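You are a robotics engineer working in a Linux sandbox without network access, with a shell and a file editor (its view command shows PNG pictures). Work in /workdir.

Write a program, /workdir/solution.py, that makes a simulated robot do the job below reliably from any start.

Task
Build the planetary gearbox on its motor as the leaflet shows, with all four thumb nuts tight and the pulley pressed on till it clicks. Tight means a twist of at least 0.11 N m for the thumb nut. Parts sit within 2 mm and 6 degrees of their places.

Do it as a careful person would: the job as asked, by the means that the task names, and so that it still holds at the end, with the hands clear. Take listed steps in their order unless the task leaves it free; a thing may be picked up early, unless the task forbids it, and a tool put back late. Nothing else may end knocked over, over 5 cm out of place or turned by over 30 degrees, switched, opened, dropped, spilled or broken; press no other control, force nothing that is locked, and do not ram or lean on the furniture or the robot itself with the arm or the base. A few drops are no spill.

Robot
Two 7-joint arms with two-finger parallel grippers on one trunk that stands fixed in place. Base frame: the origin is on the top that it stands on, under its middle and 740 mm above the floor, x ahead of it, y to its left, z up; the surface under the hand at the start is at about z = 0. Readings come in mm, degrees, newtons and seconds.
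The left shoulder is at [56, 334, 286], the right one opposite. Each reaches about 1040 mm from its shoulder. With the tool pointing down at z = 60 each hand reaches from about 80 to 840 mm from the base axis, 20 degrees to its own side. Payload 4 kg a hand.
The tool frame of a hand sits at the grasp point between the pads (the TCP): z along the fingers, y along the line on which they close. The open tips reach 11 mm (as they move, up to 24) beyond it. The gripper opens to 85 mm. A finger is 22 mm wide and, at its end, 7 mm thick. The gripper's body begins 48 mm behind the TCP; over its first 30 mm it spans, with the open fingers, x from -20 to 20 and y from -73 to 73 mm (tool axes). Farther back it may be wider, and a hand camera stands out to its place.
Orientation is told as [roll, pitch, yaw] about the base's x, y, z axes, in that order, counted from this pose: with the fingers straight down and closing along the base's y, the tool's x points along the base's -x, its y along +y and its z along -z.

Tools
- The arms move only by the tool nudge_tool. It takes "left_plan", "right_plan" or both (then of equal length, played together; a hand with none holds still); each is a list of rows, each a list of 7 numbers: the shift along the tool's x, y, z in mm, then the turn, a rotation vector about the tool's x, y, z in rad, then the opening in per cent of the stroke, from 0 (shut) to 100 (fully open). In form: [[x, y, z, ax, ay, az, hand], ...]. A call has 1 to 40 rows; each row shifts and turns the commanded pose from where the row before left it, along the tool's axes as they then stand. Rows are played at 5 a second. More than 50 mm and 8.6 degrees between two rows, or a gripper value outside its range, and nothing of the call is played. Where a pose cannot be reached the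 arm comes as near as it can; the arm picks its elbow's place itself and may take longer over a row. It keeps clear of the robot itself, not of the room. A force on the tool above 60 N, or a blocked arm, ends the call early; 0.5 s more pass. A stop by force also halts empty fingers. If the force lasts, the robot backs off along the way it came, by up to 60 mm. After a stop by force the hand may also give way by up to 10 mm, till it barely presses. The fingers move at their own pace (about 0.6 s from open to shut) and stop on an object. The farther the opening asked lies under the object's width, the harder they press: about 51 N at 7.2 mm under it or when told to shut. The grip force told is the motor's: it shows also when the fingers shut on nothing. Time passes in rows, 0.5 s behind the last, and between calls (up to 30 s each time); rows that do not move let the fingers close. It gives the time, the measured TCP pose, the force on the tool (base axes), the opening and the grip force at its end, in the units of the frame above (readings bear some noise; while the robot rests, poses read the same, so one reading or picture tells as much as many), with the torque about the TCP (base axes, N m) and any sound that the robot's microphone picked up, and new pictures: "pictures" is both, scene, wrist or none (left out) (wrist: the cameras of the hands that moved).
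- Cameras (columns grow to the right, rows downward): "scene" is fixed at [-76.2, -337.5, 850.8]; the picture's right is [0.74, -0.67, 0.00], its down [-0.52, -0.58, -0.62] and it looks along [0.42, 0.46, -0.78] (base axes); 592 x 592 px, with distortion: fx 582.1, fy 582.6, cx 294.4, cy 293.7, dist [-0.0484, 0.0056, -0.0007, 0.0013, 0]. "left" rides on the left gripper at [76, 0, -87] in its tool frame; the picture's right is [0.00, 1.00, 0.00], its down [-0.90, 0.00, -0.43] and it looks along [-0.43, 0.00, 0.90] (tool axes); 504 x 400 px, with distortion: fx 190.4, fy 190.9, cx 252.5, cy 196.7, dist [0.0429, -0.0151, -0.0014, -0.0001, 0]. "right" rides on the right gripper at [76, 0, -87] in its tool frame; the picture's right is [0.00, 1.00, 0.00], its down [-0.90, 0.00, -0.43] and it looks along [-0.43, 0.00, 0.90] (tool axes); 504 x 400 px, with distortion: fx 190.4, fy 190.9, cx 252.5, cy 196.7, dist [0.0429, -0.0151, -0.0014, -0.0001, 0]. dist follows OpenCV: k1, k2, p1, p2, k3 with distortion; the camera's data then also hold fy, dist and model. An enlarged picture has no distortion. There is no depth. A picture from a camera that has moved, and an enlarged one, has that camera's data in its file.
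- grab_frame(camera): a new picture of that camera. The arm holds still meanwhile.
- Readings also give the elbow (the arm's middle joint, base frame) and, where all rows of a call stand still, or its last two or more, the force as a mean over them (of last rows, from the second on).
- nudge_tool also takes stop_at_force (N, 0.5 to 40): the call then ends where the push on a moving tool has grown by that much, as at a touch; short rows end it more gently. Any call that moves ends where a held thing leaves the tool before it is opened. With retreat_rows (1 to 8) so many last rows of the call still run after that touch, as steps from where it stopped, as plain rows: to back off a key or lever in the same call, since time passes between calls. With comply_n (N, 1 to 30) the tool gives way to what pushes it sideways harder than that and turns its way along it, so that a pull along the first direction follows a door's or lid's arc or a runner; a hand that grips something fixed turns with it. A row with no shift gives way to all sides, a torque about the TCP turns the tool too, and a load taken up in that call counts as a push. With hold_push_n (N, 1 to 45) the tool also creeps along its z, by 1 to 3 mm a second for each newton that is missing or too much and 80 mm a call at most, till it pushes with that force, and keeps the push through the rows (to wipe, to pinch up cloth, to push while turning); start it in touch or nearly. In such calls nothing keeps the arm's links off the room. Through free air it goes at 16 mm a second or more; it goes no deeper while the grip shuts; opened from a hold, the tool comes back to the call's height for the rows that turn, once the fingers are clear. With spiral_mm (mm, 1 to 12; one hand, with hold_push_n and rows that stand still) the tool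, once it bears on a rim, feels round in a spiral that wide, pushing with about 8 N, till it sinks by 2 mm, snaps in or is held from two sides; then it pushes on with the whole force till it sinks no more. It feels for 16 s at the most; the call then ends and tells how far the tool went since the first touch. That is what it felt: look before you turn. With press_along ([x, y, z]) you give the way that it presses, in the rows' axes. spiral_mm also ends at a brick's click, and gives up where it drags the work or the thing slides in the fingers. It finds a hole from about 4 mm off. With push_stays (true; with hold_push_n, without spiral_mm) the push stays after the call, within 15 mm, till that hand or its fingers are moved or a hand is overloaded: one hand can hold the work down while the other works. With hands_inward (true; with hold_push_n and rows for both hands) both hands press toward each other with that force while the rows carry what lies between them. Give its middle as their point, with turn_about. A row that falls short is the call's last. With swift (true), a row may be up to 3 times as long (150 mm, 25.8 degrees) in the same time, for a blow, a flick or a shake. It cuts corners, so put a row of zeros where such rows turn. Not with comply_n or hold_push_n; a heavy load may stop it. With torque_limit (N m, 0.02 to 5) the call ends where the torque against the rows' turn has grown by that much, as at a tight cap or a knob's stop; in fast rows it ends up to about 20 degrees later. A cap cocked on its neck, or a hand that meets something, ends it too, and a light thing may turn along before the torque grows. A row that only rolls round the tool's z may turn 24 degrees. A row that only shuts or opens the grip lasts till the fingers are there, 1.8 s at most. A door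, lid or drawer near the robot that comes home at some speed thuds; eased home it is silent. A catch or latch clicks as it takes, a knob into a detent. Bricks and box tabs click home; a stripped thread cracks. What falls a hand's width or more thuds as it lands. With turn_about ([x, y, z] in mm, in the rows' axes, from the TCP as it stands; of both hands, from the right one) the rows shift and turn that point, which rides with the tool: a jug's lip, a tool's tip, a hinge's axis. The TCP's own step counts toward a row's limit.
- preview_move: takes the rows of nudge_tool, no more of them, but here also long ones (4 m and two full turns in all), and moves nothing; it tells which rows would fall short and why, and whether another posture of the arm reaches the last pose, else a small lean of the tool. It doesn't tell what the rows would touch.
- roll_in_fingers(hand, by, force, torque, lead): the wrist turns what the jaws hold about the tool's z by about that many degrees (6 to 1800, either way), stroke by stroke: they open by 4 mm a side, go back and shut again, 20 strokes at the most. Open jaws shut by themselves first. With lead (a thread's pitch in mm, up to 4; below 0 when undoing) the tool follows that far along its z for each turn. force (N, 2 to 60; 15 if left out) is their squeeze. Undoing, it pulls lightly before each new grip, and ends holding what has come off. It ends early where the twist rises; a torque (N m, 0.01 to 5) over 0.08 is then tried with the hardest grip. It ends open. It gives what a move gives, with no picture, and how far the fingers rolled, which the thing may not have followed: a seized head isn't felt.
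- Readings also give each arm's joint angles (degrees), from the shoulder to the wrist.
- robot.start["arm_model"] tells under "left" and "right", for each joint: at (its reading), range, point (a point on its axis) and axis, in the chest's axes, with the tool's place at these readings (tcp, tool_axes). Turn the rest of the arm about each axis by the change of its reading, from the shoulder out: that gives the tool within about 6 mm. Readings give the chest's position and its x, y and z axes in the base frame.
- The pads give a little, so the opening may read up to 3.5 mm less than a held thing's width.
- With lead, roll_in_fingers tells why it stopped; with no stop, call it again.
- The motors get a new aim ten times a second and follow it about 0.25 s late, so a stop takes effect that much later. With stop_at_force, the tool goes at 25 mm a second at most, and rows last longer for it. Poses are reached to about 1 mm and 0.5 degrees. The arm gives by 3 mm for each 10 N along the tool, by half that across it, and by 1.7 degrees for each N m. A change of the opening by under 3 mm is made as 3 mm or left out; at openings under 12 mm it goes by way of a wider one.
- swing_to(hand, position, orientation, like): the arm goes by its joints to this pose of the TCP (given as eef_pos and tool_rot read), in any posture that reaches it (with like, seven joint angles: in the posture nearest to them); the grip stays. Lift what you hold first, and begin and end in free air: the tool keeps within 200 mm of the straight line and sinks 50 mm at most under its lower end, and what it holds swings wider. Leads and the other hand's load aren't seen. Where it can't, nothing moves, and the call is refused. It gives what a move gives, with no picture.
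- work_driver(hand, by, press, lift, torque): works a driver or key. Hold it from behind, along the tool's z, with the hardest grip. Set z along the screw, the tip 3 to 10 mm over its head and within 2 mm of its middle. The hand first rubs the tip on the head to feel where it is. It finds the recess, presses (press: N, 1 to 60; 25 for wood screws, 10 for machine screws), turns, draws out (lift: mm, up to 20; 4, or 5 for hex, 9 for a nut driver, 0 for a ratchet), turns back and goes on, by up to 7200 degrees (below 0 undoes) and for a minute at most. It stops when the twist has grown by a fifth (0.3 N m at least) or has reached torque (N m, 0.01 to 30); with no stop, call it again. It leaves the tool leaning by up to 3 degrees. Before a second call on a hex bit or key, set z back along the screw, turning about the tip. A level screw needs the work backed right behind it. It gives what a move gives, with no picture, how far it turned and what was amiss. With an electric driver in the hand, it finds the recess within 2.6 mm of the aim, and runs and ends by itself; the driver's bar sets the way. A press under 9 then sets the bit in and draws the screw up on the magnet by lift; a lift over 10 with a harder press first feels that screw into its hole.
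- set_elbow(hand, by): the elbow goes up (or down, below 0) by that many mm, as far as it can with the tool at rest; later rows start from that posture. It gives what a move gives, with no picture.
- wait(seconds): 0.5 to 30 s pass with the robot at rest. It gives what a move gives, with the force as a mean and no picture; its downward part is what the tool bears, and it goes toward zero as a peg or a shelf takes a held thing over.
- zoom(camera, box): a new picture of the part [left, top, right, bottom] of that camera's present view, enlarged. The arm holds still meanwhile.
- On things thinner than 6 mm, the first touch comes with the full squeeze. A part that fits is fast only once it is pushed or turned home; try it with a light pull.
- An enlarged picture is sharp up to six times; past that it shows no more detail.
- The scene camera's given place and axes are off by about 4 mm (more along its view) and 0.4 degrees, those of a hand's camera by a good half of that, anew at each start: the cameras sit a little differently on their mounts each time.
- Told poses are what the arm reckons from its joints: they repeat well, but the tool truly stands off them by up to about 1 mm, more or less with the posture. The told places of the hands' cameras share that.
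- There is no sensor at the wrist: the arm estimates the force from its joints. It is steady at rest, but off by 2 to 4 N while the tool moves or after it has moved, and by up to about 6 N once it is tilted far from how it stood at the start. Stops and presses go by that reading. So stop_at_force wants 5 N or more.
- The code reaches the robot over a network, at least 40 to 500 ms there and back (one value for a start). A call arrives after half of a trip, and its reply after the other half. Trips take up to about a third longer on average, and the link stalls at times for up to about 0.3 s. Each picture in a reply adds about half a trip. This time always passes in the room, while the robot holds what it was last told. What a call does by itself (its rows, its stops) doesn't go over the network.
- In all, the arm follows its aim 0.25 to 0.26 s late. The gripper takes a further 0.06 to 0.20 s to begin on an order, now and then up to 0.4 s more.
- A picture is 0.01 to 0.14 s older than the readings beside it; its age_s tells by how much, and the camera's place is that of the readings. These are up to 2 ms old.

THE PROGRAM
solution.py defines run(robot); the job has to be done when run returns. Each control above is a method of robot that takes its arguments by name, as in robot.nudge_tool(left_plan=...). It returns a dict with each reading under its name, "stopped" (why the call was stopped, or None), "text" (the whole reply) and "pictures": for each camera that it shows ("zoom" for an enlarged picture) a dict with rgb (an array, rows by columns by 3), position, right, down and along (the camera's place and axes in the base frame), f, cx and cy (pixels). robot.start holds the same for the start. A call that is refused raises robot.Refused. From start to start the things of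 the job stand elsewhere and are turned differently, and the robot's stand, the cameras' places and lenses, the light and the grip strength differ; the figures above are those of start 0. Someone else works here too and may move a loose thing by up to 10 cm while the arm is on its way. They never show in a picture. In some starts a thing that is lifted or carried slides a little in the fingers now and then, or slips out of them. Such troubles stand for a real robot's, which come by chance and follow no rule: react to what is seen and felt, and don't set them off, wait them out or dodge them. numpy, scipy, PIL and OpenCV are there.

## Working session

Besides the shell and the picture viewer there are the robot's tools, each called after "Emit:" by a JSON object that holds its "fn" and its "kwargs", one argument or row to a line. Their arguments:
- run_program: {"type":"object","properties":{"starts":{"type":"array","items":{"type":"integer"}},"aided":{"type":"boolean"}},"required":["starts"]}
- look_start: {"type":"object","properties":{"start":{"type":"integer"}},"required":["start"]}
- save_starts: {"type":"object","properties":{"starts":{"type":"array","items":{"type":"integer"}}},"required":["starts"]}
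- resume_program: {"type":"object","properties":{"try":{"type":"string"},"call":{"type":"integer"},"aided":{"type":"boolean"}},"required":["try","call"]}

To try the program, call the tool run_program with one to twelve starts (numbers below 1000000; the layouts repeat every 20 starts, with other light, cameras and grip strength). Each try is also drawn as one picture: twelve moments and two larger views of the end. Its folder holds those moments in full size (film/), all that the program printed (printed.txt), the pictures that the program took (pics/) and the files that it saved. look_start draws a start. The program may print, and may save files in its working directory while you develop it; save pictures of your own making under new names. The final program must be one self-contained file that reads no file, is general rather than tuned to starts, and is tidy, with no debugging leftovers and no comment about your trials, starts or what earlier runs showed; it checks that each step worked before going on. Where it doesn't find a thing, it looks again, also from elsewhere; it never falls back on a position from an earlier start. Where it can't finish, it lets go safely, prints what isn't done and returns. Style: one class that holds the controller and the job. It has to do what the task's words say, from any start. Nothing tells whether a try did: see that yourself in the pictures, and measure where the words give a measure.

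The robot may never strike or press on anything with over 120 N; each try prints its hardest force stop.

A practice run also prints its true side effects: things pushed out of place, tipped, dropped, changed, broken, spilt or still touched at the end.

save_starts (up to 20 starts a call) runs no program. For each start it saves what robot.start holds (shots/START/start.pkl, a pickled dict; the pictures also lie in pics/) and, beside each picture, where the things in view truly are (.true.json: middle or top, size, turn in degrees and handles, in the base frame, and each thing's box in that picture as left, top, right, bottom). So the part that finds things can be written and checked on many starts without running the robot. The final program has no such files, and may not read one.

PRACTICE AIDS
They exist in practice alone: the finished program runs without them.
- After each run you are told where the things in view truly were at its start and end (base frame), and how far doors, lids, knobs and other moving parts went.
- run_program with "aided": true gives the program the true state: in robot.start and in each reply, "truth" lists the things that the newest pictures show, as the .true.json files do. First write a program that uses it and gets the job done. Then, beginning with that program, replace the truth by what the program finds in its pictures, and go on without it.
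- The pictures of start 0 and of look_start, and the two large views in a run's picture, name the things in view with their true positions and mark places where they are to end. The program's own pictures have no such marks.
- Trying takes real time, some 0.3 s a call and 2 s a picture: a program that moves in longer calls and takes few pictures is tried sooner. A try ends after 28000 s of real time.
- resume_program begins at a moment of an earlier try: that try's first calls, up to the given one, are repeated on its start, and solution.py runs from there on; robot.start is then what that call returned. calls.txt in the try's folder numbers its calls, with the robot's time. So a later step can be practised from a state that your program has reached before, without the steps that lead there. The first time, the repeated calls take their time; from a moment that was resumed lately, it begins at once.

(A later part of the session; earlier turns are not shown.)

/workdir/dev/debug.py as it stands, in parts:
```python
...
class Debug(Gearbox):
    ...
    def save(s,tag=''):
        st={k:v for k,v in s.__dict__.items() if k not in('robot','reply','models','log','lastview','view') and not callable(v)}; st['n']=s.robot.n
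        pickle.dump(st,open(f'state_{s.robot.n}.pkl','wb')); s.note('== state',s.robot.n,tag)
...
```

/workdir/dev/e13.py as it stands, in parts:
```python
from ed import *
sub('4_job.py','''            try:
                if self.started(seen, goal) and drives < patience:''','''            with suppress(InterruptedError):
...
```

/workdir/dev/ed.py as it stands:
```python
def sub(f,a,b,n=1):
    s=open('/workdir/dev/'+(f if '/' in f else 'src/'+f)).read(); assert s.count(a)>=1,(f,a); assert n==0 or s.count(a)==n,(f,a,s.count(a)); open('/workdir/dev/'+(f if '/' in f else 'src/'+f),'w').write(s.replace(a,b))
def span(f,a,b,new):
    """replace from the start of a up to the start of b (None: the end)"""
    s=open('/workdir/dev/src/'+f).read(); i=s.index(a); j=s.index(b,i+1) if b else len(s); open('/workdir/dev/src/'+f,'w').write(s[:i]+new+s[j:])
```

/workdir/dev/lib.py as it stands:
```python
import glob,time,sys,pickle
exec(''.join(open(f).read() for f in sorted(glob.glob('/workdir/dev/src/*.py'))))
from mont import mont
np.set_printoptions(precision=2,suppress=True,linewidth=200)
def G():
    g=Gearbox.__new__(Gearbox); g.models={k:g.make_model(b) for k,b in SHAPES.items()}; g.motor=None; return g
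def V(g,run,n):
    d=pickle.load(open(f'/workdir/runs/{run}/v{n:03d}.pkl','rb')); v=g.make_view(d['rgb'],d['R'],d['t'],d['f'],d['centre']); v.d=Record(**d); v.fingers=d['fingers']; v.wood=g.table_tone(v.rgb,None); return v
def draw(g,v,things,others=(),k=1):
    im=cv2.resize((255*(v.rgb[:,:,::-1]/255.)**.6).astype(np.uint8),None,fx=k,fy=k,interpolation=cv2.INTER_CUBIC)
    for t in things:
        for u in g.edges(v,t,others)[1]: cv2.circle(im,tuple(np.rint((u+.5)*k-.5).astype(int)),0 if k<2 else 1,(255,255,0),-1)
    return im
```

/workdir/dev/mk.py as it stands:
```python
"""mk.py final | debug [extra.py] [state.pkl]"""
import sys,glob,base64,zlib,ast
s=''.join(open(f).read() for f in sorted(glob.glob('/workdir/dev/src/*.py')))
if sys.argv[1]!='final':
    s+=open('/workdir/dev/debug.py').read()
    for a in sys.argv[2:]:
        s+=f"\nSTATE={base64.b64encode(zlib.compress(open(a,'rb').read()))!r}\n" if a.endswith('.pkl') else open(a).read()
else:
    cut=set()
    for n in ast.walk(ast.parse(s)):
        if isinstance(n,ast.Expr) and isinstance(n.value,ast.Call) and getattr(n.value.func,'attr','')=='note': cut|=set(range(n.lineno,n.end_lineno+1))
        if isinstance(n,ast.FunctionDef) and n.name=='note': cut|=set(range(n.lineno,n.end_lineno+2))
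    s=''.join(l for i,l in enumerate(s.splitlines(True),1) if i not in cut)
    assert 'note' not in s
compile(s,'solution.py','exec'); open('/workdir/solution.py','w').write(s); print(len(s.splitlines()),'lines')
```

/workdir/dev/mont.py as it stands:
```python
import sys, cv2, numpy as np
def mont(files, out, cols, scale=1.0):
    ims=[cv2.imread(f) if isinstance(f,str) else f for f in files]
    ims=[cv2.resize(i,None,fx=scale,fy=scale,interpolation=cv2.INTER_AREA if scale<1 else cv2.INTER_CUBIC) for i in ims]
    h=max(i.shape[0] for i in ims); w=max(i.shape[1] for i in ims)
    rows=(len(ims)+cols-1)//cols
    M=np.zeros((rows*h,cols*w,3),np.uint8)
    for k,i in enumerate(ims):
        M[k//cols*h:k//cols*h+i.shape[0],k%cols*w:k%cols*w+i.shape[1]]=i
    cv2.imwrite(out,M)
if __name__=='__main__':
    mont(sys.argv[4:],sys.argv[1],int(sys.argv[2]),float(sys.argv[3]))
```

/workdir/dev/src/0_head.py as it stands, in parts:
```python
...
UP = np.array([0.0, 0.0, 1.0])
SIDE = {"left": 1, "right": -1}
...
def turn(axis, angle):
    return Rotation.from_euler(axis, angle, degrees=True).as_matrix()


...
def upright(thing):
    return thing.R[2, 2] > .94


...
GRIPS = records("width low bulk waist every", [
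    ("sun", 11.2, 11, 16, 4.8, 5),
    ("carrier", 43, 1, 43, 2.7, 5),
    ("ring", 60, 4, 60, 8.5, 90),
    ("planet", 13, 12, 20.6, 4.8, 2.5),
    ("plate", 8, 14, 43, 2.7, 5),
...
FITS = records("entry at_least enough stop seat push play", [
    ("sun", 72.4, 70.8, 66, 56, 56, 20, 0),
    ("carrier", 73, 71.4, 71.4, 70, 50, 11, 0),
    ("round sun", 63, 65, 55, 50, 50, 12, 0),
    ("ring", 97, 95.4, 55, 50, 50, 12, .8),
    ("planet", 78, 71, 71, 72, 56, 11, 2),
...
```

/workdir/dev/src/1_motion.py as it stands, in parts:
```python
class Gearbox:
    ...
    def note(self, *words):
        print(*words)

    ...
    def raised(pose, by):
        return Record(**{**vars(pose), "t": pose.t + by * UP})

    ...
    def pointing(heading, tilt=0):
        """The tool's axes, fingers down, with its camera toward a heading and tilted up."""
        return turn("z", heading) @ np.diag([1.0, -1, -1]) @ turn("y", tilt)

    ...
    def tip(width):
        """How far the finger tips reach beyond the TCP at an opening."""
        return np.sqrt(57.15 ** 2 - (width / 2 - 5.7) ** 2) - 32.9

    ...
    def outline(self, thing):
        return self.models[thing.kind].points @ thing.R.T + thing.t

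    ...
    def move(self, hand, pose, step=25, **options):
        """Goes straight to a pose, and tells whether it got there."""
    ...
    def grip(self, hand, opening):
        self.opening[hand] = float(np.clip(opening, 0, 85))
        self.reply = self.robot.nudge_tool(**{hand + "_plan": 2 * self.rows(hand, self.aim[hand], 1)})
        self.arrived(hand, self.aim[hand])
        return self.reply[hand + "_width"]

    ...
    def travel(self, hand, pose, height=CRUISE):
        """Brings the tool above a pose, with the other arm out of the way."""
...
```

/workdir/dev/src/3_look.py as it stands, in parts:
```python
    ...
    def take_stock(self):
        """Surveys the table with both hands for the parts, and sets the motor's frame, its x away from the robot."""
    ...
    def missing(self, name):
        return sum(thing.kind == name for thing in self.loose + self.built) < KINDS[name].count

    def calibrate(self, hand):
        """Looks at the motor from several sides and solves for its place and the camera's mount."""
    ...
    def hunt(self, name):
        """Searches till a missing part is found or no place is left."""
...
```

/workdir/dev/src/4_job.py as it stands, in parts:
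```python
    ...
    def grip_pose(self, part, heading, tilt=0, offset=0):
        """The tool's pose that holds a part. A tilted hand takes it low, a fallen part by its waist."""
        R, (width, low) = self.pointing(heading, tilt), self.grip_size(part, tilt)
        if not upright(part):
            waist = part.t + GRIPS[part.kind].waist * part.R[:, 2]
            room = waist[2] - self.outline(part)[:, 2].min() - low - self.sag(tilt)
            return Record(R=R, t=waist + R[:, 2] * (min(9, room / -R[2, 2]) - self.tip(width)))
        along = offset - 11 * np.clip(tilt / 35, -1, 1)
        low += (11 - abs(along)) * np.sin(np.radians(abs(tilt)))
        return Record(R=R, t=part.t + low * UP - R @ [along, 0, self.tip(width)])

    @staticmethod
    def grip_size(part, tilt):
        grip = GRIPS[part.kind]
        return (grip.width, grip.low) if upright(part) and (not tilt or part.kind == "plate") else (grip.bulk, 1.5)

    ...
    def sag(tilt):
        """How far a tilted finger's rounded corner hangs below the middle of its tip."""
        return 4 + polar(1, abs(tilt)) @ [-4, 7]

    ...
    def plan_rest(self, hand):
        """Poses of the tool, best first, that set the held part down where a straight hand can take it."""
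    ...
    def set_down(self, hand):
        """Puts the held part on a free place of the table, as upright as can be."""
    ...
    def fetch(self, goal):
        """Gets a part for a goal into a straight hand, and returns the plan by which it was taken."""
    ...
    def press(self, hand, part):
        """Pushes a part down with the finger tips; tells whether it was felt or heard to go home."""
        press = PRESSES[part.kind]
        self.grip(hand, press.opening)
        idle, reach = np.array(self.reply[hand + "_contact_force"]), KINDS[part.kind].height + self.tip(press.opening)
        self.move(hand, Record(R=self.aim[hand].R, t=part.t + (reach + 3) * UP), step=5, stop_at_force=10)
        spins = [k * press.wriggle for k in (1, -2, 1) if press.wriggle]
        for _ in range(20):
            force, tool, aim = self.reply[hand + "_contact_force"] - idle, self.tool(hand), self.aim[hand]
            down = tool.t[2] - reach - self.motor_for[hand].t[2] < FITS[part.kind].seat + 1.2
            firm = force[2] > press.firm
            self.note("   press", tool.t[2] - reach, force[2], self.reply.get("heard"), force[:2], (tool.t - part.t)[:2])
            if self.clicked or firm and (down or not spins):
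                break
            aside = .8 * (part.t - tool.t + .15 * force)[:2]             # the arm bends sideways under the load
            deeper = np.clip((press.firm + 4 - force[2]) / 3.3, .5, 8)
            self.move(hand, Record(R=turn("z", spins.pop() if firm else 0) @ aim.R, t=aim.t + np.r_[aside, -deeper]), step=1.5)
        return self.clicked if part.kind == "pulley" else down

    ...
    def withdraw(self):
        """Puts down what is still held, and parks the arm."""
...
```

```bash
cd /workdir/dev; cat > e14.py <<'E'
from ed import *
span('4_job.py','        R, (width, low) = self.pointing(heading, tilt), self.grip_size(part, tilt)','    @staticmethod\n    def grip_size','''        R, (width, low), foot = self.pointing(heading, tilt), self.grip_size(part, tilt), part.t
        if not upright(part):
            waist = part.t + GRIPS[part.kind].waist * part.R[:, 2]
            foot = np.r_[waist[:2], self.outline(part)[:, 2].min()]
            room = waist[2] - foot[2] - low - self.sag(tilt)
            if room > 1.5:
                return Record(R=R, t=waist + R[:, 2] * (min(9, room / -R[2, 2]) - self.tip(width)))
        along = offset - 11 * np.clip(tilt / 35, -1, 1)
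        low += (11 - abs(along)) * np.sin(np.radians(abs(tilt)))
        return Record(R=R, t=foot + low * UP - R @ [along, 0, self.tip(width)])

''')
sub('4_job.py','aim.t + np.r_[aside, -deeper]), step=1.5)','aim.t + np.r_[aside, -deeper]), step=1)')
E
python e14.py; cat > x10.py <<'E'
def main(g):
    rng=np.random.default_rng(int(abs(g.reply['left_eef_pos'][0]*1000+g.reply['right_eef_pos'][1]*77)))
    g.take_stock()
    for hand in SIDE: g.calibrate(hand)
    names=['nut','nut']+list(rng.choice(['nut','planet','planet','sun','pulley','pulley','bearing','plate','carrier','cover','ring'],5,replace=False))
    for name in names:
        g.save(name)
        goal=Record(kind=name,R=np.eye(3),t=np.r_[{'nut':(24,24),'planet':(15.75,0)}.get(name,(0,0)),FITS[name].seat])
        def get():
            for _ in range(8):
                with suppress(InterruptedError): return g.fetch(goal)
                g.hunt(name)
        try:
            hand=get().hand
            true=g.held; g.held=Record(**vars(true)); g.held.R=turn('y',rng.choice([-1,1,1])*100)@true.R
            pose=next(p for p in g.plan_rest(hand) if g.travel(hand,p)); g.held=true
            pose=g.raised(pose,rng.uniform(50,160)); g.move(hand,pose)
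            g.opening[hand]=g.held.width+10; g.held=None
            g.move(hand,Record(R=pose.R@turn('y',rng.uniform(-5,5)),t=pose.t+np.r_[rng.normal(0,8,2),0]),step=4); g.grip(hand,g.opening[hand])
            g.lost_at=pose.t; g.note('DROP',name,'table',pose.t); g.hunt(name)
            if g.missing(name): raise RuntimeError('not found')
            hidden=[p for p in g.loose[:-1] if p.kind==name]; g.loose[-1].merit=9
            hand=get().hand; g.note('GOT'); g.set_down(hand)
        except InterruptedError: g.hunt(name)
        except (RuntimeError,StopIteration) as e:
            g.note('RuntimeError:',e)
            if g.held: g.set_down(g.working)
    g.withdraw()
E
python mk.py debug x10.py
```

```text
1671 lines
```

Emit:
{"fn": "run_program", "kwargs": {
  "starts": [1,4,7,9,12,18],
  "aided": true
}}

```text
start 1: the program ran to its end; ended at 1663 s after 692 calls; force stops 0; side effects: none; picture: runs/035_start1/film.png
truly, at the start (base frame, mm): sun gear middle [447.0, 148.0, 9.0], turned -102.0 degrees; planet carrier middle [207.0, -130.0, 14.0], turned -170.0 degrees; ring gear middle [154.0, -16.0, 9.0], turned -40.0 degrees; planet gear middle [376.0, 209.0, 9.0], turned 125.0 degrees; planet gear middle [416.0, 15.0, 9.0], turned -21.0 degrees; planet gear middle [317.0, 272.0, 9.0], turned -164.0 degrees; output plate middle [346.0, 105.0, 17.0], turned -82.0 degrees; gearbox cover middle [323.0, -326.0, 12.0], turned 126.0 degrees; output bearing middle [310.0, -115.0, 15.0], turned -90.0 degrees; thumb nut middle [438.0, -194.0, 7.0], turned 96.0 degrees; thumb nut middle [433.0, -118.0, 7.0], turned 144.0 degrees; thumb nut middle [379.0, -51.0, 7.0], turned -158.0 degrees; thumb nut middle [257.0, -62.0, 7.0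], turned -29.0 degrees; belt pulley middle [316.0, 182.0, 9.0], turned 118.0 degrees; leaflet middle [587.0, -19.0, 133.0], turned -89.0 degrees
truly, at the end (base frame, mm): sun gear middle [325.0, -210.0, 9.0], turned -179.0 degrees; planet carrier middle [444.0, -330.0, 14.0], turned 60.0 degrees; ring gear middle [154.0, -16.0, 9.0], turned -40.0 degrees; planet gear middle [376.0, 209.0, 9.0], turned 125.0 degrees; planet gear middle [430.0, -150.0, 9.0], turned -35.0 degrees; planet gear middle [317.0, 272.0, 9.0], turned -164.0 degrees; output plate middle [346.0, 105.0, 17.0], turned -82.0 degrees; gearbox cover middle [323.0, -326.0, 12.0], turned 126.0 degrees; output bearing middle [310.0, -115.0, 15.0], turned -90.0 degrees; thumb nut middle [399.0, -243.0, 7.0], turned -44.0 degrees; thumb nut middle [446.0, 256.0, 7.0], turned 20.0 degrees; thumb nut middle [416.0, -61.0, 7.0], turned -153.0 degrees; thumb nut middle [257.0, -62.0, 7.0], turned -29.0 degrees; belt pulley middle [205.0, 74.0, 9.0], turned -159.0 degrees

start 4: the program ran to its end; ended at 1406 s after 696 calls; force stops 0; side effects: none; picture: runs/035_start4/film.png
truly, at the start (base frame, mm): sun gear middle [144.0, 290.0, 9.0], turned 142.0 degrees; planet carrier middle [126.0, 154.0, 14.0], turned -12.0 degrees; ring gear middle [309.0, 252.0, 9.0], turned 97.0 degrees; planet gear middle [233.0, 298.0, 9.0], turned 166.0 degrees; planet gear middle [394.0, 34.0, 9.0], turned 81.0 degrees; planet gear middle [143.0, 80.0, 9.0], turned -89.0 degrees; output plate middle [394.0, 215.0, 17.0], turned 31.0 degrees; gearbox cover middle [342.0, -62.0, 12.0], turned -11.0 degrees; output bearing middle [260.0, -65.0, 15.0], turned -90.0 degrees; thumb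 nut middle [145.0, -34.0, 7.0], turned -12.0 degrees; thumb nut middle [290.0, -141.0, 7.0], turned 67.0 degrees; thumb nut middle [410.0, 150.0, 7.0], turned 15.0 degrees; thumb nut middle [256.0, -191.0, 7.0], turned -134.0 degrees; belt pulley middle [172.0, 36.0, 9.0], turned 125.0 degrees; leaflet middle [559.0, 60.0, 133.0], turned -90.0 degrees
truly, at the end (base frame, mm): sun gear middle [415.0, 315.0, 9.0], turned -142.0 degrees; planet carrier middle [126.0, 154.0, 14.0], turned -12.0 degrees; ring gear middle [309.0, 316.0, 9.0], turned 70.0 degrees; planet gear middle [113.0, 227.0, 9.0], turned -97.0 degrees; planet gear middle [447.0, -303.0, 9.0], turned -30.0 degrees; planet gear middle [311.0, 181.0, 9.0], turned -120.0 degrees; output plate middle [394.0, 215.0, 17.0], turned 31.0 degrees; gearbox cover middle [342.0, -62.0, 12.0], turned -11.0 degrees; output bearing middle [266.0, -136.0, 12.0], turned -116.0 degrees; thumb nut middle [239.0, 215.0, 7.0], turned 143.0 degrees; thumb nut middle [430.0, -196.0, 7.0], turned 3.0 degrees; thumb nut middle [341.0, -165.0, 7.0], turned -160.0 degrees; thumb nut middle [256.0, -191.0, 7.0], turned -134.0 degrees; belt pulley middle [172.0, 36.0, 9.0], turned 125.0 degrees

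start 7: the program ran to its end; ended at 1506 s after 723 calls; force stops 0; side effects: none; picture: runs/035_start7/film.png
truly, at the start (base frame, mm): sun gear middle [483.0, -19.0, 9.0], turned 169.0 degrees; planet carrier middle [409.0, 47.0, 14.0], turned 142.0 degrees; ring gear middle [231.0, 168.0, 9.0], turned -101.0 degrees; planet gear middle [187.0, -149.0, 9.0], turned -61.0 degrees; planet gear middle [296.0, 40.0, 9.0], turned 66.0 degrees; planet gear middle [476.0, 161.0, 9.0], turned -4.0 degrees; output plate middle [215.0, 28.0, 17.0], turned 145.0 degrees; gearbox cover middle [160.0, -274.0, 12.0], turned 116.0 degrees; output bearing middle [310.0, -165.0, 15.0], turned -90.0 degrees; thumb nut middle [245.0, -146.0, 7.0], turned -101.0 degrees; thumb nut middle [245.0, -63.0, 7.0], turned 134.0 degrees; thumb nut middle [356.0, -218.0, 7.0], turned -3.0 degrees; thumb nut middle [455.0, -111.0, 7.0], turned 142.0 degrees; belt pulley middle [369.0, -346.0, 9.0], turned -119.0 degrees; leaflet middle [616.0, -1.0, 133.0], turned -90.0 degrees
truly, at the end (base frame, mm): sun gear middle [460.0, -331.0, 9.0], turned -137.0 degrees; planet carrier middle [415.0, 90.0, 14.0], turned -30.0 degrees; ring gear middle [446.0, 270.0, 9.0], turned -105.0 degrees; planet gear middle [281.0, 104.0, 9.0], turned -70.0 degrees; planet gear middle [342.0, 253.0, 9.0], turned -74.0 degrees; planet gear middle [476.0, 161.0, 9.0], turned -4.0 degrees; output plate middle [215.0, 28.0, 17.0], turned 145.0 degrees; gearbox cover middle [160.0, -274.0, 12.0], turned 116.0 degrees; output bearing middle [310.0, -165.0, 15.0], turned -90.0 degrees; thumb nut middle [211.0, -83.0, 7.0], turned -98.0 degrees; thumb nut middle [445.0, -15.0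, 7.0], turned -50.0 degrees; thumb nut middle [446.0, -210.0, 7.0], turned -169.0 degrees; thumb nut middle [446.0, -105.0, 7.0], turned 132.0 degrees; belt pulley middle [369.0, -346.0, 9.0], turned -119.0 degrees

start 9: the program ran to its end; ended at 1873 s after 708 calls; force stops 0; side effects: none; picture: runs/035_start9/film.png
truly, at the start (base frame, mm): sun gear middle [372.0, 325.0, 9.0], turned 37.0 degrees; planet carrier middle [318.0, 463.0, 14.0], turned 53.0 degrees; ring gear middle [279.0, 286.0, 9.0], turned 17.0 degrees; planet gear middle [332.0, 373.0, 9.0], turned -164.0 degrees; planet gear middle [354.0, 223.0, 9.0], turned 112.0 degrees; planet gear middle [397.0, 202.0, 9.0], turned -62.0 degrees; output plate middle [389.0, 3.0, 17.0], turned -76.0 degrees; gearbox cover middle [374.0, -147.0, 12.0], turned -94.0 degrees; output bearing middle [260.0, -15.0, 15.0], turned -90.0 degrees; thumb nut middle [360.0, 78.0, 7.0], turned 127.0 degrees; thumb nut middle [205.0, 102.0, 7.0], turned -91.0 degrees; thumb nut middle [362.0, -63.0, 7.0], turned 179.0 degrees; thumb nut middle [109.0, 143.0, 7.0], turned 13.0 degrees; belt pulley middle [200.0, 38.0, 9.0], turned -87.0 degrees; leaflet middle [561.0, 115.0, 133.0], turned -90.0 degrees
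truly, at the end (base frame, mm): sun gear middle [372.0, 325.0, 9.0], turned 37.0 degrees; planet carrier middle [318.0, 463.0, 14.0], turned 53.0 degrees; ring gear middle [279.0, 286.0, 9.0], turned 17.0 degrees; planet gear middle [440.0, -339.0, 9.0], turned 103.0 degrees; planet gear middle [354.0, 223.0, 9.0], turned 112.0 degrees; planet gear middle [296.0, -120.0, 9.0], turned -90.0 degrees; output plate middle [389.0, 3.0, 17.0], turned -76.0 degrees; gearbox cover middle [461.0, -210.0, 12.0], turned -75.0 degrees; output bearing middle [342.0, -195.0, 4.0], turned -78.0 degrees; thumb nut middle [360.0, 78.0, 7.0], turned 127.0 degrees; thumb nut middle [205.0, 102.0, 7.0], turned -91.0 degrees; thumb nut middle [473.0, -334.0, 7.0], turned -71.0 degrees; thumb nut middle [109.0, 143.0, 7.0], turned 13.0 degrees; belt pulley middle [386.0, -90.0, 9.0], turned 124.0 degrees

start 12: the program ran to its end; ended at 1722 s after 817 calls; force stops 0; side effects: none; picture: runs/035_start12/film.png
truly, at the start (base frame, mm): sun gear middle [347.0, 281.0, 9.0], turned 123.0 degrees; planet carrier middle [174.0, 266.0, 14.0], turned 2.0 degrees; ring gear middle [375.0, 73.0, 9.0], turned -103.0 degrees; planet gear middle [235.0, 224.0, 9.0], turned 71.0 degrees; planet gear middle [363.0, 152.0, 9.0], turned 123.0 degrees; planet gear middle [248.0, 98.0, 9.0], turned -143.0 degrees; output plate middle [270.0, 159.0, 17.0], turned -4.0 degrees; gearbox cover middle [71.0, -175.0, 12.0], turned 92.0 degrees; output bearing middle [260.0, -165.0, 15.0], turned -90.0 degrees; thumb nut middle [228.0, -259.0, 7.0], turned 84.0 degrees; thumb nut middle [366.0, -99.0, 7.0], turned 23.0 degrees; thumb nut middle [198.0, -84.0, 7.0], turned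 -33.0 degrees; thumb nut middle [319.0, -198.0, 7.0], turned 148.0 degrees; belt pulley middle [188.0, -1.0, 9.0], turned -67.0 degrees; leaflet middle [545.0, 33.0, 133.0], turned -91.0 degrees
truly, at the end (base frame, mm): sun gear middle [385.0, -270.0, 9.0], turned 149.0 degrees; planet carrier middle [470.0, 576.0, 4.0], turned -103.0 degrees; ring gear middle [375.0, 73.0, 9.0], turned -103.0 degrees; planet gear middle [235.0, 224.0, 9.0], turned 71.0 degrees; planet gear middle [370.0, 180.0, 9.0], turned 115.0 degrees; planet gear middle [229.0, 80.0, 9.0], turned -92.0 degrees; output plate middle [270.0, 159.0, 17.0], turned -4.0 degrees; gearbox cover middle [71.0, -175.0, 12.0], turned 92.0 degrees; output bearing middle [340.0, -211.0, 4.0], turned -79.0 degrees; thumb nut middle [228.0, -259.0, 7.0], turned 84.0 degrees; thumb nut middle [460.0, -270.0, 7.0], turned 25.0 degrees; thumb nut middle [355.0, -136.0, 7.0], turned 32.0 degrees; thumb nut middle [417.0, -202.0, 7.0], turned 176.0 degrees; belt pulley middle [354.0, 315.0, 9.0], turned 32.0 degrees

start 18: the program ran to its end; ended at 3203 s after 1426 calls; force stops 0; side effects: none; picture: runs/035_start18/film.png
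truly, at the start (base frame, mm): sun gear middle [152.0, 216.0, 9.0], turned -150.0 degrees; planet carrier middle [236.0, 54.0, 14.0], turned 102.0 degrees; ring gear middle [225.0, 216.0, 9.0], turned -82.0 degrees; planet gear middle [369.0, 142.0, 9.0], turned 32.0 degrees; planet gear middle [408.0, 227.0, 9.0], turned 95.0 degrees; planet gear middle [376.0, 185.0, 9.0], turned -25.0 degrees; output plate middle [97.0, 82.0, 17.0], turned 124.0 degrees; gearbox cover middle [342.0, -192.0, 12.0], turned 87.0 degrees; output bearing middle [260.0, -165.0, 15.0], turned -90.0 degrees; thumb nut middle [348.0, -77.0, 7.0], turned -155.0 degrees; thumb nut middle [341.0, 32.0, 7.0], turned -90.0 degrees; thumb nut middle [82.0, -191.0, 7.0], turned -35.0 degrees; belt pulley middle [137.0, -39.0, 9.0], turned 11.0 degrees; leaflet middle [559.0, -40.0, 133.0], turned -90.0 degrees
truly, at the end (base frame, mm):
```

```bash
cd /workdir/dev; ./drops.sh 035 | cut -c1-1500; for d in ../runs/035_*; do echo -n "$d "; grep -c '^GOT' $d/log.txt; done; tail -5 ../runs/035_start18/log.txt | cut -c1-200
```

```text
-- 035_start1
nut@46 d Dt X(z6 t179 s0.46) T LOST X(z7 t2 s0.55) d | nut@121 d Dt X(z6 t179 s0.50) T X(z10 t90 s0.50) T X(z7 t1 s0.76) d | plan@237 d Dt X(z9 t1 s0.64) d | plan@285 d Dt X(z9 t1 s0.66) d | carr@336 d Dt X(z16 t118 s0.69) T X(z14 t0 s0.53) d | sun@423 d Dt X(z8 t91 s0.50) T SW X(z8 t91 s0.42) T X(z9 t0 s0.71) d X(z9 t2 s0.44) d | pull@571 d Dt X(z10 t180 s0.58) T X(z13 t89 s0.43) T X(z10 t0 s0.64) d | end@689
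-- 035_start12
nut@46 d Dt X(z6 t180 s0.55) T X(z10 t91 s0.52) T X(z7 t0 s0.77) d | nut@160 d Dt X(z10 t91 s0.57) T X(z7 t0 s0.79) d | carr@244 T d Dt x x x x x RuntimeError: not found | sun@387 d Dt x X(z8 t92 s0.56) T X(z8 t90 s0.56) T X(z9 t1 s0.67) d | bear@539 d Dt X(z3 t0 s0.68 WRONG e99 tNone) T d | pull@611 d Dt X(z13 t91 s0.42) T X(z9 t0 s0.80) d | plan@694 d Dt X(z8 t180 s0.63) T X(z11 t90 s0.65) T X(z9 t1 s0.67) d | end@815
-- 035_start18
nut@46 d Dt X(z6 t179 s0.59) T X(z6 t178 s0.51 WRONG e99 tNone) T X(z6 t179 s0.57) T X(z7 t0 s0.68) d | nut@194 d Dt X(z6 t179 s0.54) T X(z10 t90 s0.45) T X(z7 t0 s0.78) d | nut@308 d Dt X(z7 t0 s0.63 WRONG e4 t180.0) d | pull@357 d Dt X(z17 t88 s0.28 WRONG e99 tNone) T SW x X(z14 t105 s0.38 WRONG e99 tNone) T SW X(z26 t88 s0.28 WRONG e99 tNone) T SW X(z16 t103 s0.33 WRONG e99 tNone) T SW X(z14 t105 s0.37 WRONG e99 tNone) T SW X(z15 t104 s0.36 WRONG e99 tNone) T SW X(z18 t107 s0.39 WRONG e99 tNone) T SW X(z17 t118 s0.34 WRONG e99 tNone) T SW X(z20 t119 s0.38 WRONG e99 tNone) T SW X(z14 t105 s0.36 WRONG e99 tNone) T SW x X(z15 t115 s0.48 WRONG e99 tNone) T SW LOST X(z15 t117 s0.41 WRONG e99 tNone) T SW X(z15 t106 s0.35 WRONG e99 tNone) T SW X(z14 t105 s0.37 WRONG e99 tNone) T SW X(z16 t118 s0.38 WRONG e99 tNone) T SW X(z18 t104 s0.36 WRONG e99 tNone) T SW X(z15 t105 s0.38 WRONG e99 tNone) T SW x X(z27 t118 s0.32 WRONG e99 tNone) T SW X(z14 t76 s0.35 WRONG e99 tNone) T SW X(z15 t107 s0.34 WRONG e99 tNone) T SW X(z21 t118 s0.38 WRONG e99 tNone) T SW X(z14 t105 s0.36 WRONG e99 tNone) T SW X(z14 t105 s0.38 WRONG e99 tNone) T SW X(z14 t103 s0.36 WRONG e99 tNone) T SW X(z24 t121 s0.33 WRONG e99 tNone) T SW X(z15 t106 s0.37 WRONG e99 tNone) T SW X(z15 t105 s0.36 WRONG e99 tNone) T SW X(z17 t107 s0.38 WRONG e99 tNone) T SW X(z23 t119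 s0.32 WRONG e99 tNone) T SW X(z14 t105 s0.37 WRONG e99 tNone) T SW X(z25 t107 s0.31 WRONG e99 tNone) T SW RuntimeError: the pulley cannot be taken | ring
-- 035_start4
nut@46 d Dt X(z6 t178 s0.52 WRONG e99 tNone) T X(z10 t91 s0.54) T X(z6 t2 s0.42) d | nut@159 d Dt X(z10 t89 s0.55) T X(z11 t90 s0.43) T X(z7 t1 s0.66) d | ring@263 T X(z9 t0 s0.53) d Dt X(z9 t0 s0.56 WRONG e99 tNone) T d LOST X(z9 t0 s0.60) | sun@377 T d Dt X(z8 t92 s0.60) T SW LOST x X(z8 t90 s0.53) T X(z9 t1 s0.65) d | nut@528 d LOST X(z6 t179 s0.52) | bear@556 d LOST X(z12 t89 s0.58) | plan@584 d Dt X(z10 t117 s0.50) T X(z9 t0 s0.64) T X(z9 t1 s0.62) d | end@696
-- 035_start7
nut@49 d Dt X(z7 t0 s0.76) d | nut@97 d Dt X(z6 t179 s0.61) T X(z10 t91 s0.52) T X(z7 t0 s0.66) d X(z6 t0 s0.42) d | ring@233 d Dt X(z9 t0 s0.61) d | carr@293 d Dt X(z26 t63 s0.31 WRONG e23 t118.0) T SW X(z26 t62 s0.34 WRONG e22 t118.0) T SW X(z16 t118 s0.55) T SW X(z16 t118 s0.43) T X(z15 t0 s0.69) d | sun@457 d Dt X(z8 t94 s0.55) T X(z9 t0 s0.64) d | nut@551 d Dt X(z9 t43 s0.69) T X(z7 t1 s0.70) d | plan@632 d Dt X(z10 t119 s0.58) T X(z9 t1 s0.47) d | end@721
-- 035_start9
nut@46 d Dt x x x x x x x X(z10 t78 s0.33 WRONG e185 t0.0) T SW x x X(z9 t77 s0.29 WRONG e194 t0.0) T SW x X(z11 t105 s0.27 WRONG e262 t0.0) T SW X(z11 t73 s0.27 WRONG e260 t0.0) T RuntimeError: the nut cannot be taken | nut@320 T RuntimeError: the nut cannot be taken | cove@320 d Dt X(z12 t180 s0.51 WRONG e99 tNone) T X(z30 t90 s0.68) T d | pull@433 d Dt X(z13 t91 s0.50) T X(z9 t0 s0.75) d | plan@513 d Dt X(z10 t90 s0.37) T d | bear@591 d Dt X(z3 t1 s0.71) d | nut@639 T SW x X(z11 t73 s0.27 WRONG e255 t0.0) T SW X(z12 t106 s0.26 WRONG e253 t0.0) T RuntimeError: the nut cannot be taken | end@706
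../runs/035_start1 7
../runs/035_start12 6
../runs/035_start18 6
../runs/035_start4 5
../runs/035_start7 7
../runs/035_start9 4
      #1422 t3197 nudge r [401.5, 106.1, 149.5] [0.0, 0.0, -134.9] F[-1.5, 0.9, 0.9] w70.5/0 J[52, 41, 0, 77, 0, 62, -7]   
      #1423 t3198 nudge r [401.1, 105.7, 190.6] [0.0, 0.1, -134.9] F[1.5, 2.1, 0.6] w70.5/0 J[52, 38, -1, 73, 0, 68, -7]   
      #1424 t3201 swing r [300.1, -325.0, 399.7] [0.1, 0.2, 180.0] F[0.7, 1.6, -0.2] w70.5/0 J[1, -10, 0, 99, 0, 92, -1]   
      #1425 t3203 swing r [169.6, -324.5, 449.9] [0.2, 0.3, -179.9] F[2.9, 1.1, 0.5] w70.5/0 J[2, -27, 0, 99, 0, 108, -2]   
== state 1425 end
```

```bash
cd /workdir/dev; L=../runs/035_start18/log.txt; grep -v '^      #' $L | awk '/== state 357/{p=1} p' | grep -v '^check\|^hold\|^take\|true in' | head -24 | cut -c1-200; echo; L=../runs/035_start9/log.txt; grep -v '^      #' $L | awk '/== state 46/{p=1} p' | grep -v '^check\|^hold\|^take\|true in' | head -44 | cut -c1-180
```

```text
== state 357 pulley
plan pulley [138.74 -39.34  -0.  ] 0.00 left 205 0 direct=True 2.73 2.73
grip 26.00 27.90
DROP pulley table [376.37 -51.18 113.95]
traces [(array([291.,   9.]), 0.17), (array([295., -68.]), 0.11), (array([ 263., -163.]), 0.03)]
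examine pulley [290.8    8.53  14.79] found [277.61  -3.09  17.23] 88.42 -89.40 0.28 0.19 [380, 384, 388]
plan pulley [277.51   5.95  16.98] 88.42 left 0 0 direct=False 188.75 198.49
sweep ('right', 3, -35, 'rescue') [ 5.42 51.48 40.26] 24.50 2.22 [ 0.    7.76 28.98]
rescue off [ 0.   -0.4   0.67]
traces [(array([259., -18.]), 0.05), (array([266., -92.]), 0.07), (array([ 233., -123.]), 0.04), (array([ 302., -128.]), 0.03), (array([ 259., -145.]), 0.02)]
examine pulley [266.02 -91.8   15.42] found [273.94 -77.95  18.66] 121.70 75.58 0.24 0.17 [405, 409, 413]
traces [(array([47., 50.]), -0.02), (array([270., -17.]), 0.13), (array([259., -65.]), 0.11), (array([ 219., -104.]), -0.02)]
examine pulley [269.6  -16.81  15.79] found [265.8   -8.23  14.41] 104.60 90.31 0.38 0.38 [425, 429, 433]
plan pulley [265.85 -16.99  16.69] 104.60 left 0 0 direct=False 816.30 828.73
sweep ('right', 3, -20, 'rescue') [-6.32 48.28 31.83] 26.00 3.10 [ 8.6  14.9  24.57]
rescue off [0.18 0.05 0.17]
traces [(array([276., -25.]), 0.06), (array([272., -76.]), 0.11), (array([ 246., -120.]), -0.0), (array([ 295., -125.]), 0.0)]
examine pulley [272.07 -76.35  15.64] found [269.15 -78.32  25.82] 88.16 -89.38 0.28 0.26 [450, 454, 458]
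plan pulley [269.06 -69.28  25.53] 88.16 right 0 0 direct=False 27.30 36.99
sweep ('left', 9, -10, 'rescue') [ -2.63 -52.96  46.34] 26.00 2.63 [-3.88 -6.72 28.98]
rescue off [-0.07 -0.35  0.45]
traces [(array([270., -12.]), 0.07), (array([277., -66.]), 0.14)]
examine pulley [276.9  -65.7   13.79] found [265.86 -71.55  16.36] 103.18 -89.48 0.33 0.33 [475, 479, 483]
plan pulley [265.78 -62.74  18.42] 103.18 right 0 0 direct=False 760.00 772.70

== state 46 nut
plan nut [362.37 -63.62  -0.  ] 0.00 right 40 0 direct=True 0.00 0.00
      true nut [362.0, -63.0, 7.0] yaw 179.00 tilt 0 [0.0, 13.0]
      true nut [362.0, -63.0, 7.0] yaw 179.00 tilt 0 [0.0, 13.0]
grip 19.50 22.90
DROP nut table [ 474.97 -274.59  132.43]
traces []
traces [(array([469., 314.]), 0.2)]
examine nut [469.4  314.23  10.91] found [480.48 311.64  11.13] 104.70 61.78 0.24 0.19 [77, 81, 85]
      true nut [360.0, 78.0, 7.0] yaw 127.00 tilt 0 [0.0, 13.0]
traces [(array([483., -89.]), 0.04)]
examine nut [317.33 111.28  10.01] found [348.17  86.55   9.56] 79.35 -30.49 0.18 0.02 [97, 101, 105]
      true nut [360.0, 78.0, 7.0] yaw 127.00 tilt 0 [0.0, 13.0]
examine nut [272.6  156.56  10.01] found [278.94 156.38   9.01] 78.49 104.85 0.22 0.00 [109, 113, 117]
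      true nut [205.0, 102.0, 7.0] yaw -91.00 tilt 0 [0.0, 13.0]
examine nut [227.33 111.83  10.01] found [205.72 102.06   6.79] 0.29 0.00 0.80 0.00 [121, 125, 129]
      true nut [205.0, 102.0, 7.0] yaw -91.00 tilt 0 [0.0, 13.0]
examine nut [272.05  66.56  10.01] found [270.74  68.45  19.82] 74.87 -90.00 0.30 0.01 [133, 137, 141]
      true nut [205.0, 102.0, 7.0] yaw -91.00 tilt 0 [0.0, 13.0]
examine nut [272.33 111.56  80.01] found [239.43  83.39  90.94] 133.05 144.71 0.23 0.03 [145, 149, 153]
      true nut [205.0, 102.0, 7.0] yaw -91.00 tilt 0 [0.0, 13.0]
traces [(array([462., 316.]), -0.01), (array([469., -81.]), -0.02)]
traces [(array([ 43., 291.]), 0.26), (array([484., -87.]), 0.15)]
      REFUSED swing_to it found no way there; nothing moved
examine nut [ 42.67 291.17  10.94] found [ 35.94 294.73  10.29] 110.15 -126.26 0.18 0.16 [174, 178, 182]
      true nut [109.0, 143.0, 7.0] yaw 13.00 tilt 0 [0.0, 13.0]
examine nut [483.76 -87.37   9.26] found [470.36 -69.9    9.82] 77.78 -0.49 0.33 0.28 [186, 190, 194]
      true nut [360.0, 78.0, 7.0] yaw 127.00 tilt 0 [0.0, 13.0]
plan nut [464.25 -69.85   8.5 ] 77.78 left 0 42 direct=False 4842.80 4861.27
sweep ('left', 0, 20, 'rescue') [ 184.16 -185.75   29.65] 20.66 4.68 [ 0.  0. 30.]
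rescue off [ 0.29 -0.3   0.39]
traces [(array([494., -96.]), 0.16)]
examine nut [494.14 -95.98   9.7 ] found [488.47 -80.29  10.7 ] 108.14 -178.88 0.21 0.16 [211, 215, 219]
      true nut [360.0, 78.0, 7.0] yaw 127.00 tilt 0 [0.0, 13.0]
traces [(array([470., 314.]), 0.2)]
examine nut [470.23 313.57  10.86] found [483.26 314.19  10.44] 74.74 -117.76 0.24 0.16 [228, 232, 236]
      true nut [360.0, 78.0, 7.0] yaw 127.00 tilt 0 [0.0, 13.0]
traces [(array([495., -89.]), 0.06)]
examine nut [495.12 -89.34  10.75] found [482.41 -72.31   9.28] 77.02 -0.48 0.29 0.25 [248, 252, 256]
      true nut [360.0, 78.0, 7.0] yaw 127.00 tilt 0 [0.0, 13.0]
plan nut [476.32 -72.26   7.88] 77.02 left 0 42 direct=False 4842.73 4861.06
sweep ('left', 6, -20, 'rescue') [ 196.23 -188.16   29.12] 20.70 4.66 [ 0.  0. 30.]
rescue off [ 0.24 -0.36 -1.01]
traces [(array([508., -94.]), 0.15)]
```

```bash
cd /workdir/dev; python - <<'E'
import glob,pickle,types,sys
from lib import *
for run,name,lo in(('035_start18','belt pulley',370),('035_start12','planet carrier',280)):
    last=None
    for f in sorted(glob.glob(f'/workdir/runs/{run}/v*.pkl'),key=lambda f:int(f.split('/v')[-1][:-4])):
        n=int(f.split('/v')[-1][:-4])
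        if n<lo: continue
        d=pickle.load(open(f,'rb'))
        for x in d['truth'] or []:
            if x['name']==name and (x['centre'],x['tilt'])!=last: last=x['centre'],x['tilt']; print(run,n,last)
E
grep -v '^      #' ../runs/035_start12/log.txt | awk '/== state 244/,/== state 387/' | grep 'DROP\|traces\|exam' | cut -c1-170;  grep -v '^      #' ../runs/035_start7/log.txt | awk '/== state 293/,/== state 457/' | grep -A1 'DROP\|traces\|exam\|sweep\|^plan' | grep -v '^--\|^check' | cut -c1-170
```

```text
035_start12 282 ([470.0, 576.0, 4.0], 140)
DROP carrier table [416.22 291.22 174.22]
traces []
traces []
traces []
examine carrier [317.29 -35.12   9.77] found [285.77 -35.18  33.05] 71.98 -179.14 0.34 0.00 [298, 302, 306]
examine carrier [272.21   9.8    9.77] found [275.39  -4.62  35.97] 120.91 89.66 0.25 0.00 [310, 314, 318]
examine carrier [227.29 -35.28   9.77] found [257.44 -39.74  32.71] 73.30 -1.27 0.30 0.00 [322, 326, 330]
examine carrier [272.37 -80.2    9.77] found [274.83 -72.23  27.11] 122.22 -91.33 0.23 0.00 [334, 338, 342]
examine carrier [272.29 -35.2   79.77] found [237.65 -42.68 110.  ] 150.38 94.52 0.15 0.00 [346, 350, 354]
traces []
traces []
traces []
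traces []
plan carrier [406.96  46.9    0.01] 0.00 left 240 0 direct=True 0.00 0.03
DROP carrier table [428.43  83.18 124.97]
traces [(array([382., -13.]), 0.18), (array([375., -20.]), 0.15)]
examine carrier [382.44 -13.48  22.25] found [380.39  -2.68  25.79] 62.65 119.39 0.31 0.14 [316, 320, 324]
      true carrier [390.0, -20.0, 15.0] yaw 29.00 tilt 118 [-10.0, 41.0]
plan carrier [386.5  -13.51  19.36] 62.65 left 180 0 direct=False 42.63 51.07
sweep ('right', 4, -20, 'rescue') [64.71 43.74 63.75] 5.14 3.87 [ 0.  0. 30.]
rescue off [ 0.18  0.28 -0.07]
traces [(array([389., -17.]), 0.3)]
examine carrier [388.8  -16.56  16.91] found [380.83  -2.8   25.79] 61.87 119.27 0.34 0.16 [341, 345, 349]
      true carrier [390.0, -20.0, 15.0] yaw 29.00 tilt 118 [-10.0, 41.0]
plan carrier [386.87 -13.57  19.19] 61.87 left 180 0 direct=False 35.68 44.49
sweep ('left', 11, -20, 'rescue') [75.   26.76 46.84] 40.64 4.22 [ 0.  0. 30.]
rescue off [-0.5 -0.   0.6]
traces [(array([387., -32.]), 0.19)]
examine carrier [387.23 -32.46  19.72] found [385.5  -36.27  15.75] 118.10 -93.36 0.55 0.26 [366, 370, 374]
      true carrier [386.0, -36.0, 15.0] yaw -3.00 tilt 118 [-10.0, 41.0]
plan carrier [386.22 -23.94  22.35] 118.10 left 0 7 direct=False 72.29 88.64
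sweep ('right', 11, -35, 'rescue') [79.04 -3.81 41.19] 41.45 4.31 [ 0.  0. 30.]
rescue off [-0.25  0.06  0.35]
traces [(array([416., 101.]), 0.14)]
examine carrier [415.51 101.12  14.18] found [414.76  93.1   16.24] 118.10 -111.70 0.43 0.21 [397, 401, 405]
      true carrier [415.0, 93.0, 15.0] yaw -21.00 tilt 118 [-10.0, 41.0]
plan carrier [419.33 104.57  22.84] 118.10 left 0 -7 direct=False 0.09 14.61
traces [(array([422.,  97.]), 0.54)]
examine carrier [421.75  97.45  13.84] found [421.28  97.2   14.62] 0.09 59.82 0.69 0.46 [432, 436, 440]
      true carrier [422.0, 97.0, 14.0] yaw -30.00 tilt 0 [0.0, 28.0]
plan carrier [421.3   97.18   0.62] 0.00 left 270 0 direct=True 0.00 0.00
```

View /workdir/runs/035_start18/film.png

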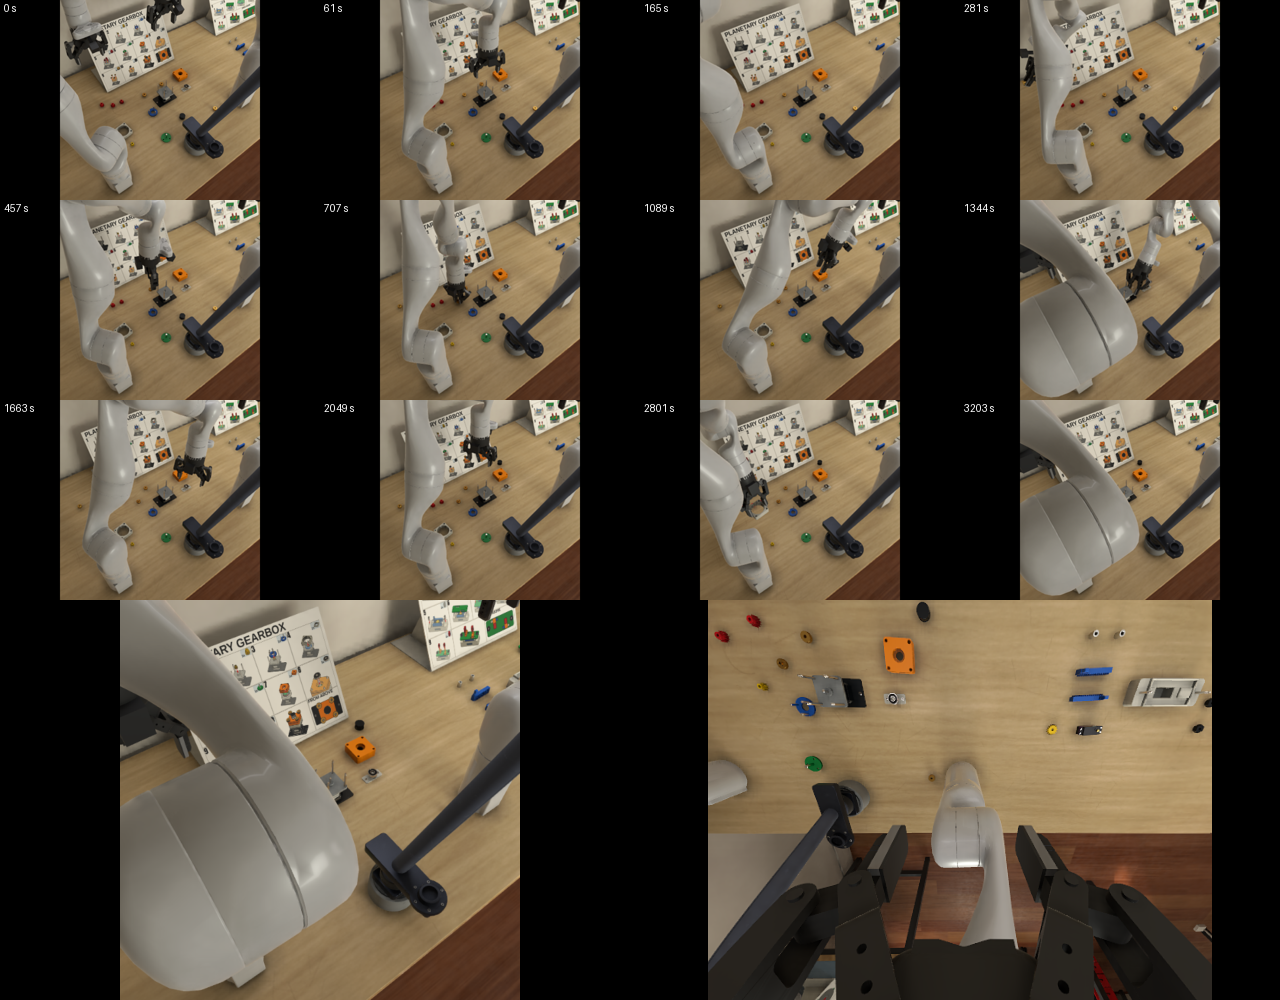

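```bash
cd /workdir/dev; for r in "1 423" "4 377"; do set -- $r; grep -v '^      #' ../runs/035_start$1/log.txt | awk "/== state $2/{p=1} p" | grep 'DROP\|^exam\|sweep\|^plan\|^found\|rescue\|^grip\|LOST\|released' | head -16 | cut -c1-150; grep '^found\|^cal' ../runs/035_start$1/log.txt | cut -c1-420; done; python - <<'E'
import re,glob,numpy as np
num=lambda s:[float(x) for x in re.findall(r'-?\d+\.?\d*(?:e-?\d+)?',s)]
R={}
for f in glob.glob('/workdir/runs/03[2-5]_*/log.txt'):
    L=[l for l in open(f) if not l.startswith('      #')]
    for i,l in enumerate(L):
        if l.startswith('examine') and L[i+1].startswith('      true'):
            v=num(l); t=num(L[i+1]); e=np.linalg.norm(np.array(t[:3])-v[3:6])
            if v[8]>=.25 and v[9]>=.1: R.setdefault((l.split()[1],bool(e<4)),[]).append(v[8])
for k in sorted(R): print(k,sorted(R[k])[:8] if k[1] else sorted(R[k])[-8:],len(R[k]))
E
```

```text
plan sun [448.72 148.64   0.  ] 0.00 right 25 0 direct=True 0.34 0.34
grip 11.10 33.70
DROP sun table [422.98  30.15 174.67]
examine sun [425.49 -37.19   7.8 ] found [425.53 -39.27   7.92] 90.91 0.83 0.50 0.43 [454, 458, 462]
plan sun [417.03 -39.4    8.06] 90.91 left 0 28 direct=False 667.79 684.61
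sweep ('right', 2, -20, 'rescue') [109.65 -48.78  28.17] 20.03 2.51 [ 0.  0. 30.]
rescue off [-0.45  0.22  0.48]
grip 21.30
released 59.87 [222.98  66.82   7.43]
examine sun [217.97  61.43   7.35] found [218.88  61.46   7.74] 91.16 -115.12 0.42 0.35 [485, 489, 493]
plan sun [222.49  69.16   7.91] 91.16 left 0 -28 direct=False 0.00 8.03
grip 15.90 48.90
released 0.92 [ 370.21 -180.4     5.37]
examine sun [ 369.25 -181.04    8.46] found [ 369.4  -180.98    8.64] 0.21 16.71 0.71 0.44 [521, 525, 529]
plan sun [ 369.38 -180.96    0.14] 0.00 left 275 0 direct=True 0.12 0.12
examine sun [ 300.14 -163.61    8.25] found [ 301.5  -163.18    8.73] 1.73 59.74 0.44 0.26 [545, 549, 553]
found cover[321, -320]0.84 nut[436, -188]0.97 nut[435, -118]0.95 nut[378, -45]0.93 plate[345, 112]0.80 planet[418, 16]0.70 nut[259, -63]0.90 ring[155, -17]0.77 planet[377, 209]0.63 carrier[205, -124]0.72 planet[318, 272]0.58 pulley[315, 189]0.84 sun[449, 149]0.61 bearing[312, -115]0.50
cal left [1.47 3.41 1.18] [ 0.26 -0.17 -0.02] motor [319.73  10.3    0.02] 0.03
cal right [ 1.6  -0.4  -2.99] [0.07 0.34 0.15] motor [320.14  10.85  -0.03] -0.23
plan sun [143.39 290.77   0.  ] 0.00 left 315 -35 direct=False 0.54 8.04
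grip 15.60 27.40
released 0.32 [309.93 179.81   0.23]
plan sun [309.93 179.81   0.  ] 0.00 left 290 0 direct=True 0.10 0.10
grip 11.20 35.10
DROP sun table [331.74 201.74  97.59]
examine sun [200.73  56.07  11.22] found [197.79  50.48   7.67] 91.87 77.28 0.60 0.56 [418, 422, 426]
plan sun [195.92  42.19   7.94] 91.87 left 180 -35 direct=False 219.69 241.33
sweep ('right', 1, 10, 'rescue') [-75.87 -14.66  29.8 ] 20.61 2.50 [ 0.  0. 30.]
rescue off [0.21 0.61 0.31]
grip 21.60
LOST [238.2  85.  189.8]
examine sun [270.03  62.35  79.97] found [291.18  96.47 117.18] 78.80 -89.85 0.18 0.01 [443, 447, 451]
examine sun [451.41 245.76   8.02] found [451.35 244.81   7.66] 89.66 175.98 0.53 0.48 [464, 468, 472]
plan sun [459.83 244.22   7.61] 89.66 right 0 -21 direct=False 2.86 11.30
grip 16.00 29.40
found plate[393, 216]0.99 cover[342, -59]0.81 planet[393, 37]0.72 nut[290, -138]0.92 nut[409, 152]0.92 planet[232, 299]0.70 planet[143, 82]0.69 carrier[125, 156]0.76 nut[145, -32]0.87 nut[256, -192]0.87 pulley[173, 35]0.86 ring[308, 253]0.67 bearing[260, -66]0.57 sun[143, 291]0.60
cal left [ 0.84  0.25 -1.18] [0.07 0.09 0.03] motor [269.59  59.83  -0.02] 0.07
cal right [-0.75  0.88 -1.37] [ 0.05 -0.   -0.02] motor [269.46  60.04  -0.02] 0.01
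('bearing', True) [0.58, 0.71] 2
('carrier', False) [0.31, 0.34] 2
('carrier', True) [0.43, 0.47, 0.53, 0.55, 0.58, 0.69, 0.69] 7
('cover', True) [0.67, 0.68] 2
('nut', False) [0.26, 0.27, 0.27, 0.27, 0.29, 0.33] 6
('nut', True) [0.34, 0.39, 0.41, 0.42, 0.42, 0.43, 0.43, 0.44] 52
('planet', False) [0.38, 0.4, 0.4, 0.4, 0.42, 0.42, 0.42, 0.45] 10
('planet', True) [0.37, 0.42, 0.44, 0.44, 0.47, 0.47, 0.5, 0.5] 26
('pulley', True) [0.42, 0.43, 0.5, 0.58, 0.64, 0.75, 0.8] 7
('ring', True) [0.53, 0.6, 0.61] 3
('sun', True) [0.42, 0.44, 0.5, 0.53, 0.53, 0.55, 0.56, 0.56] 14
```

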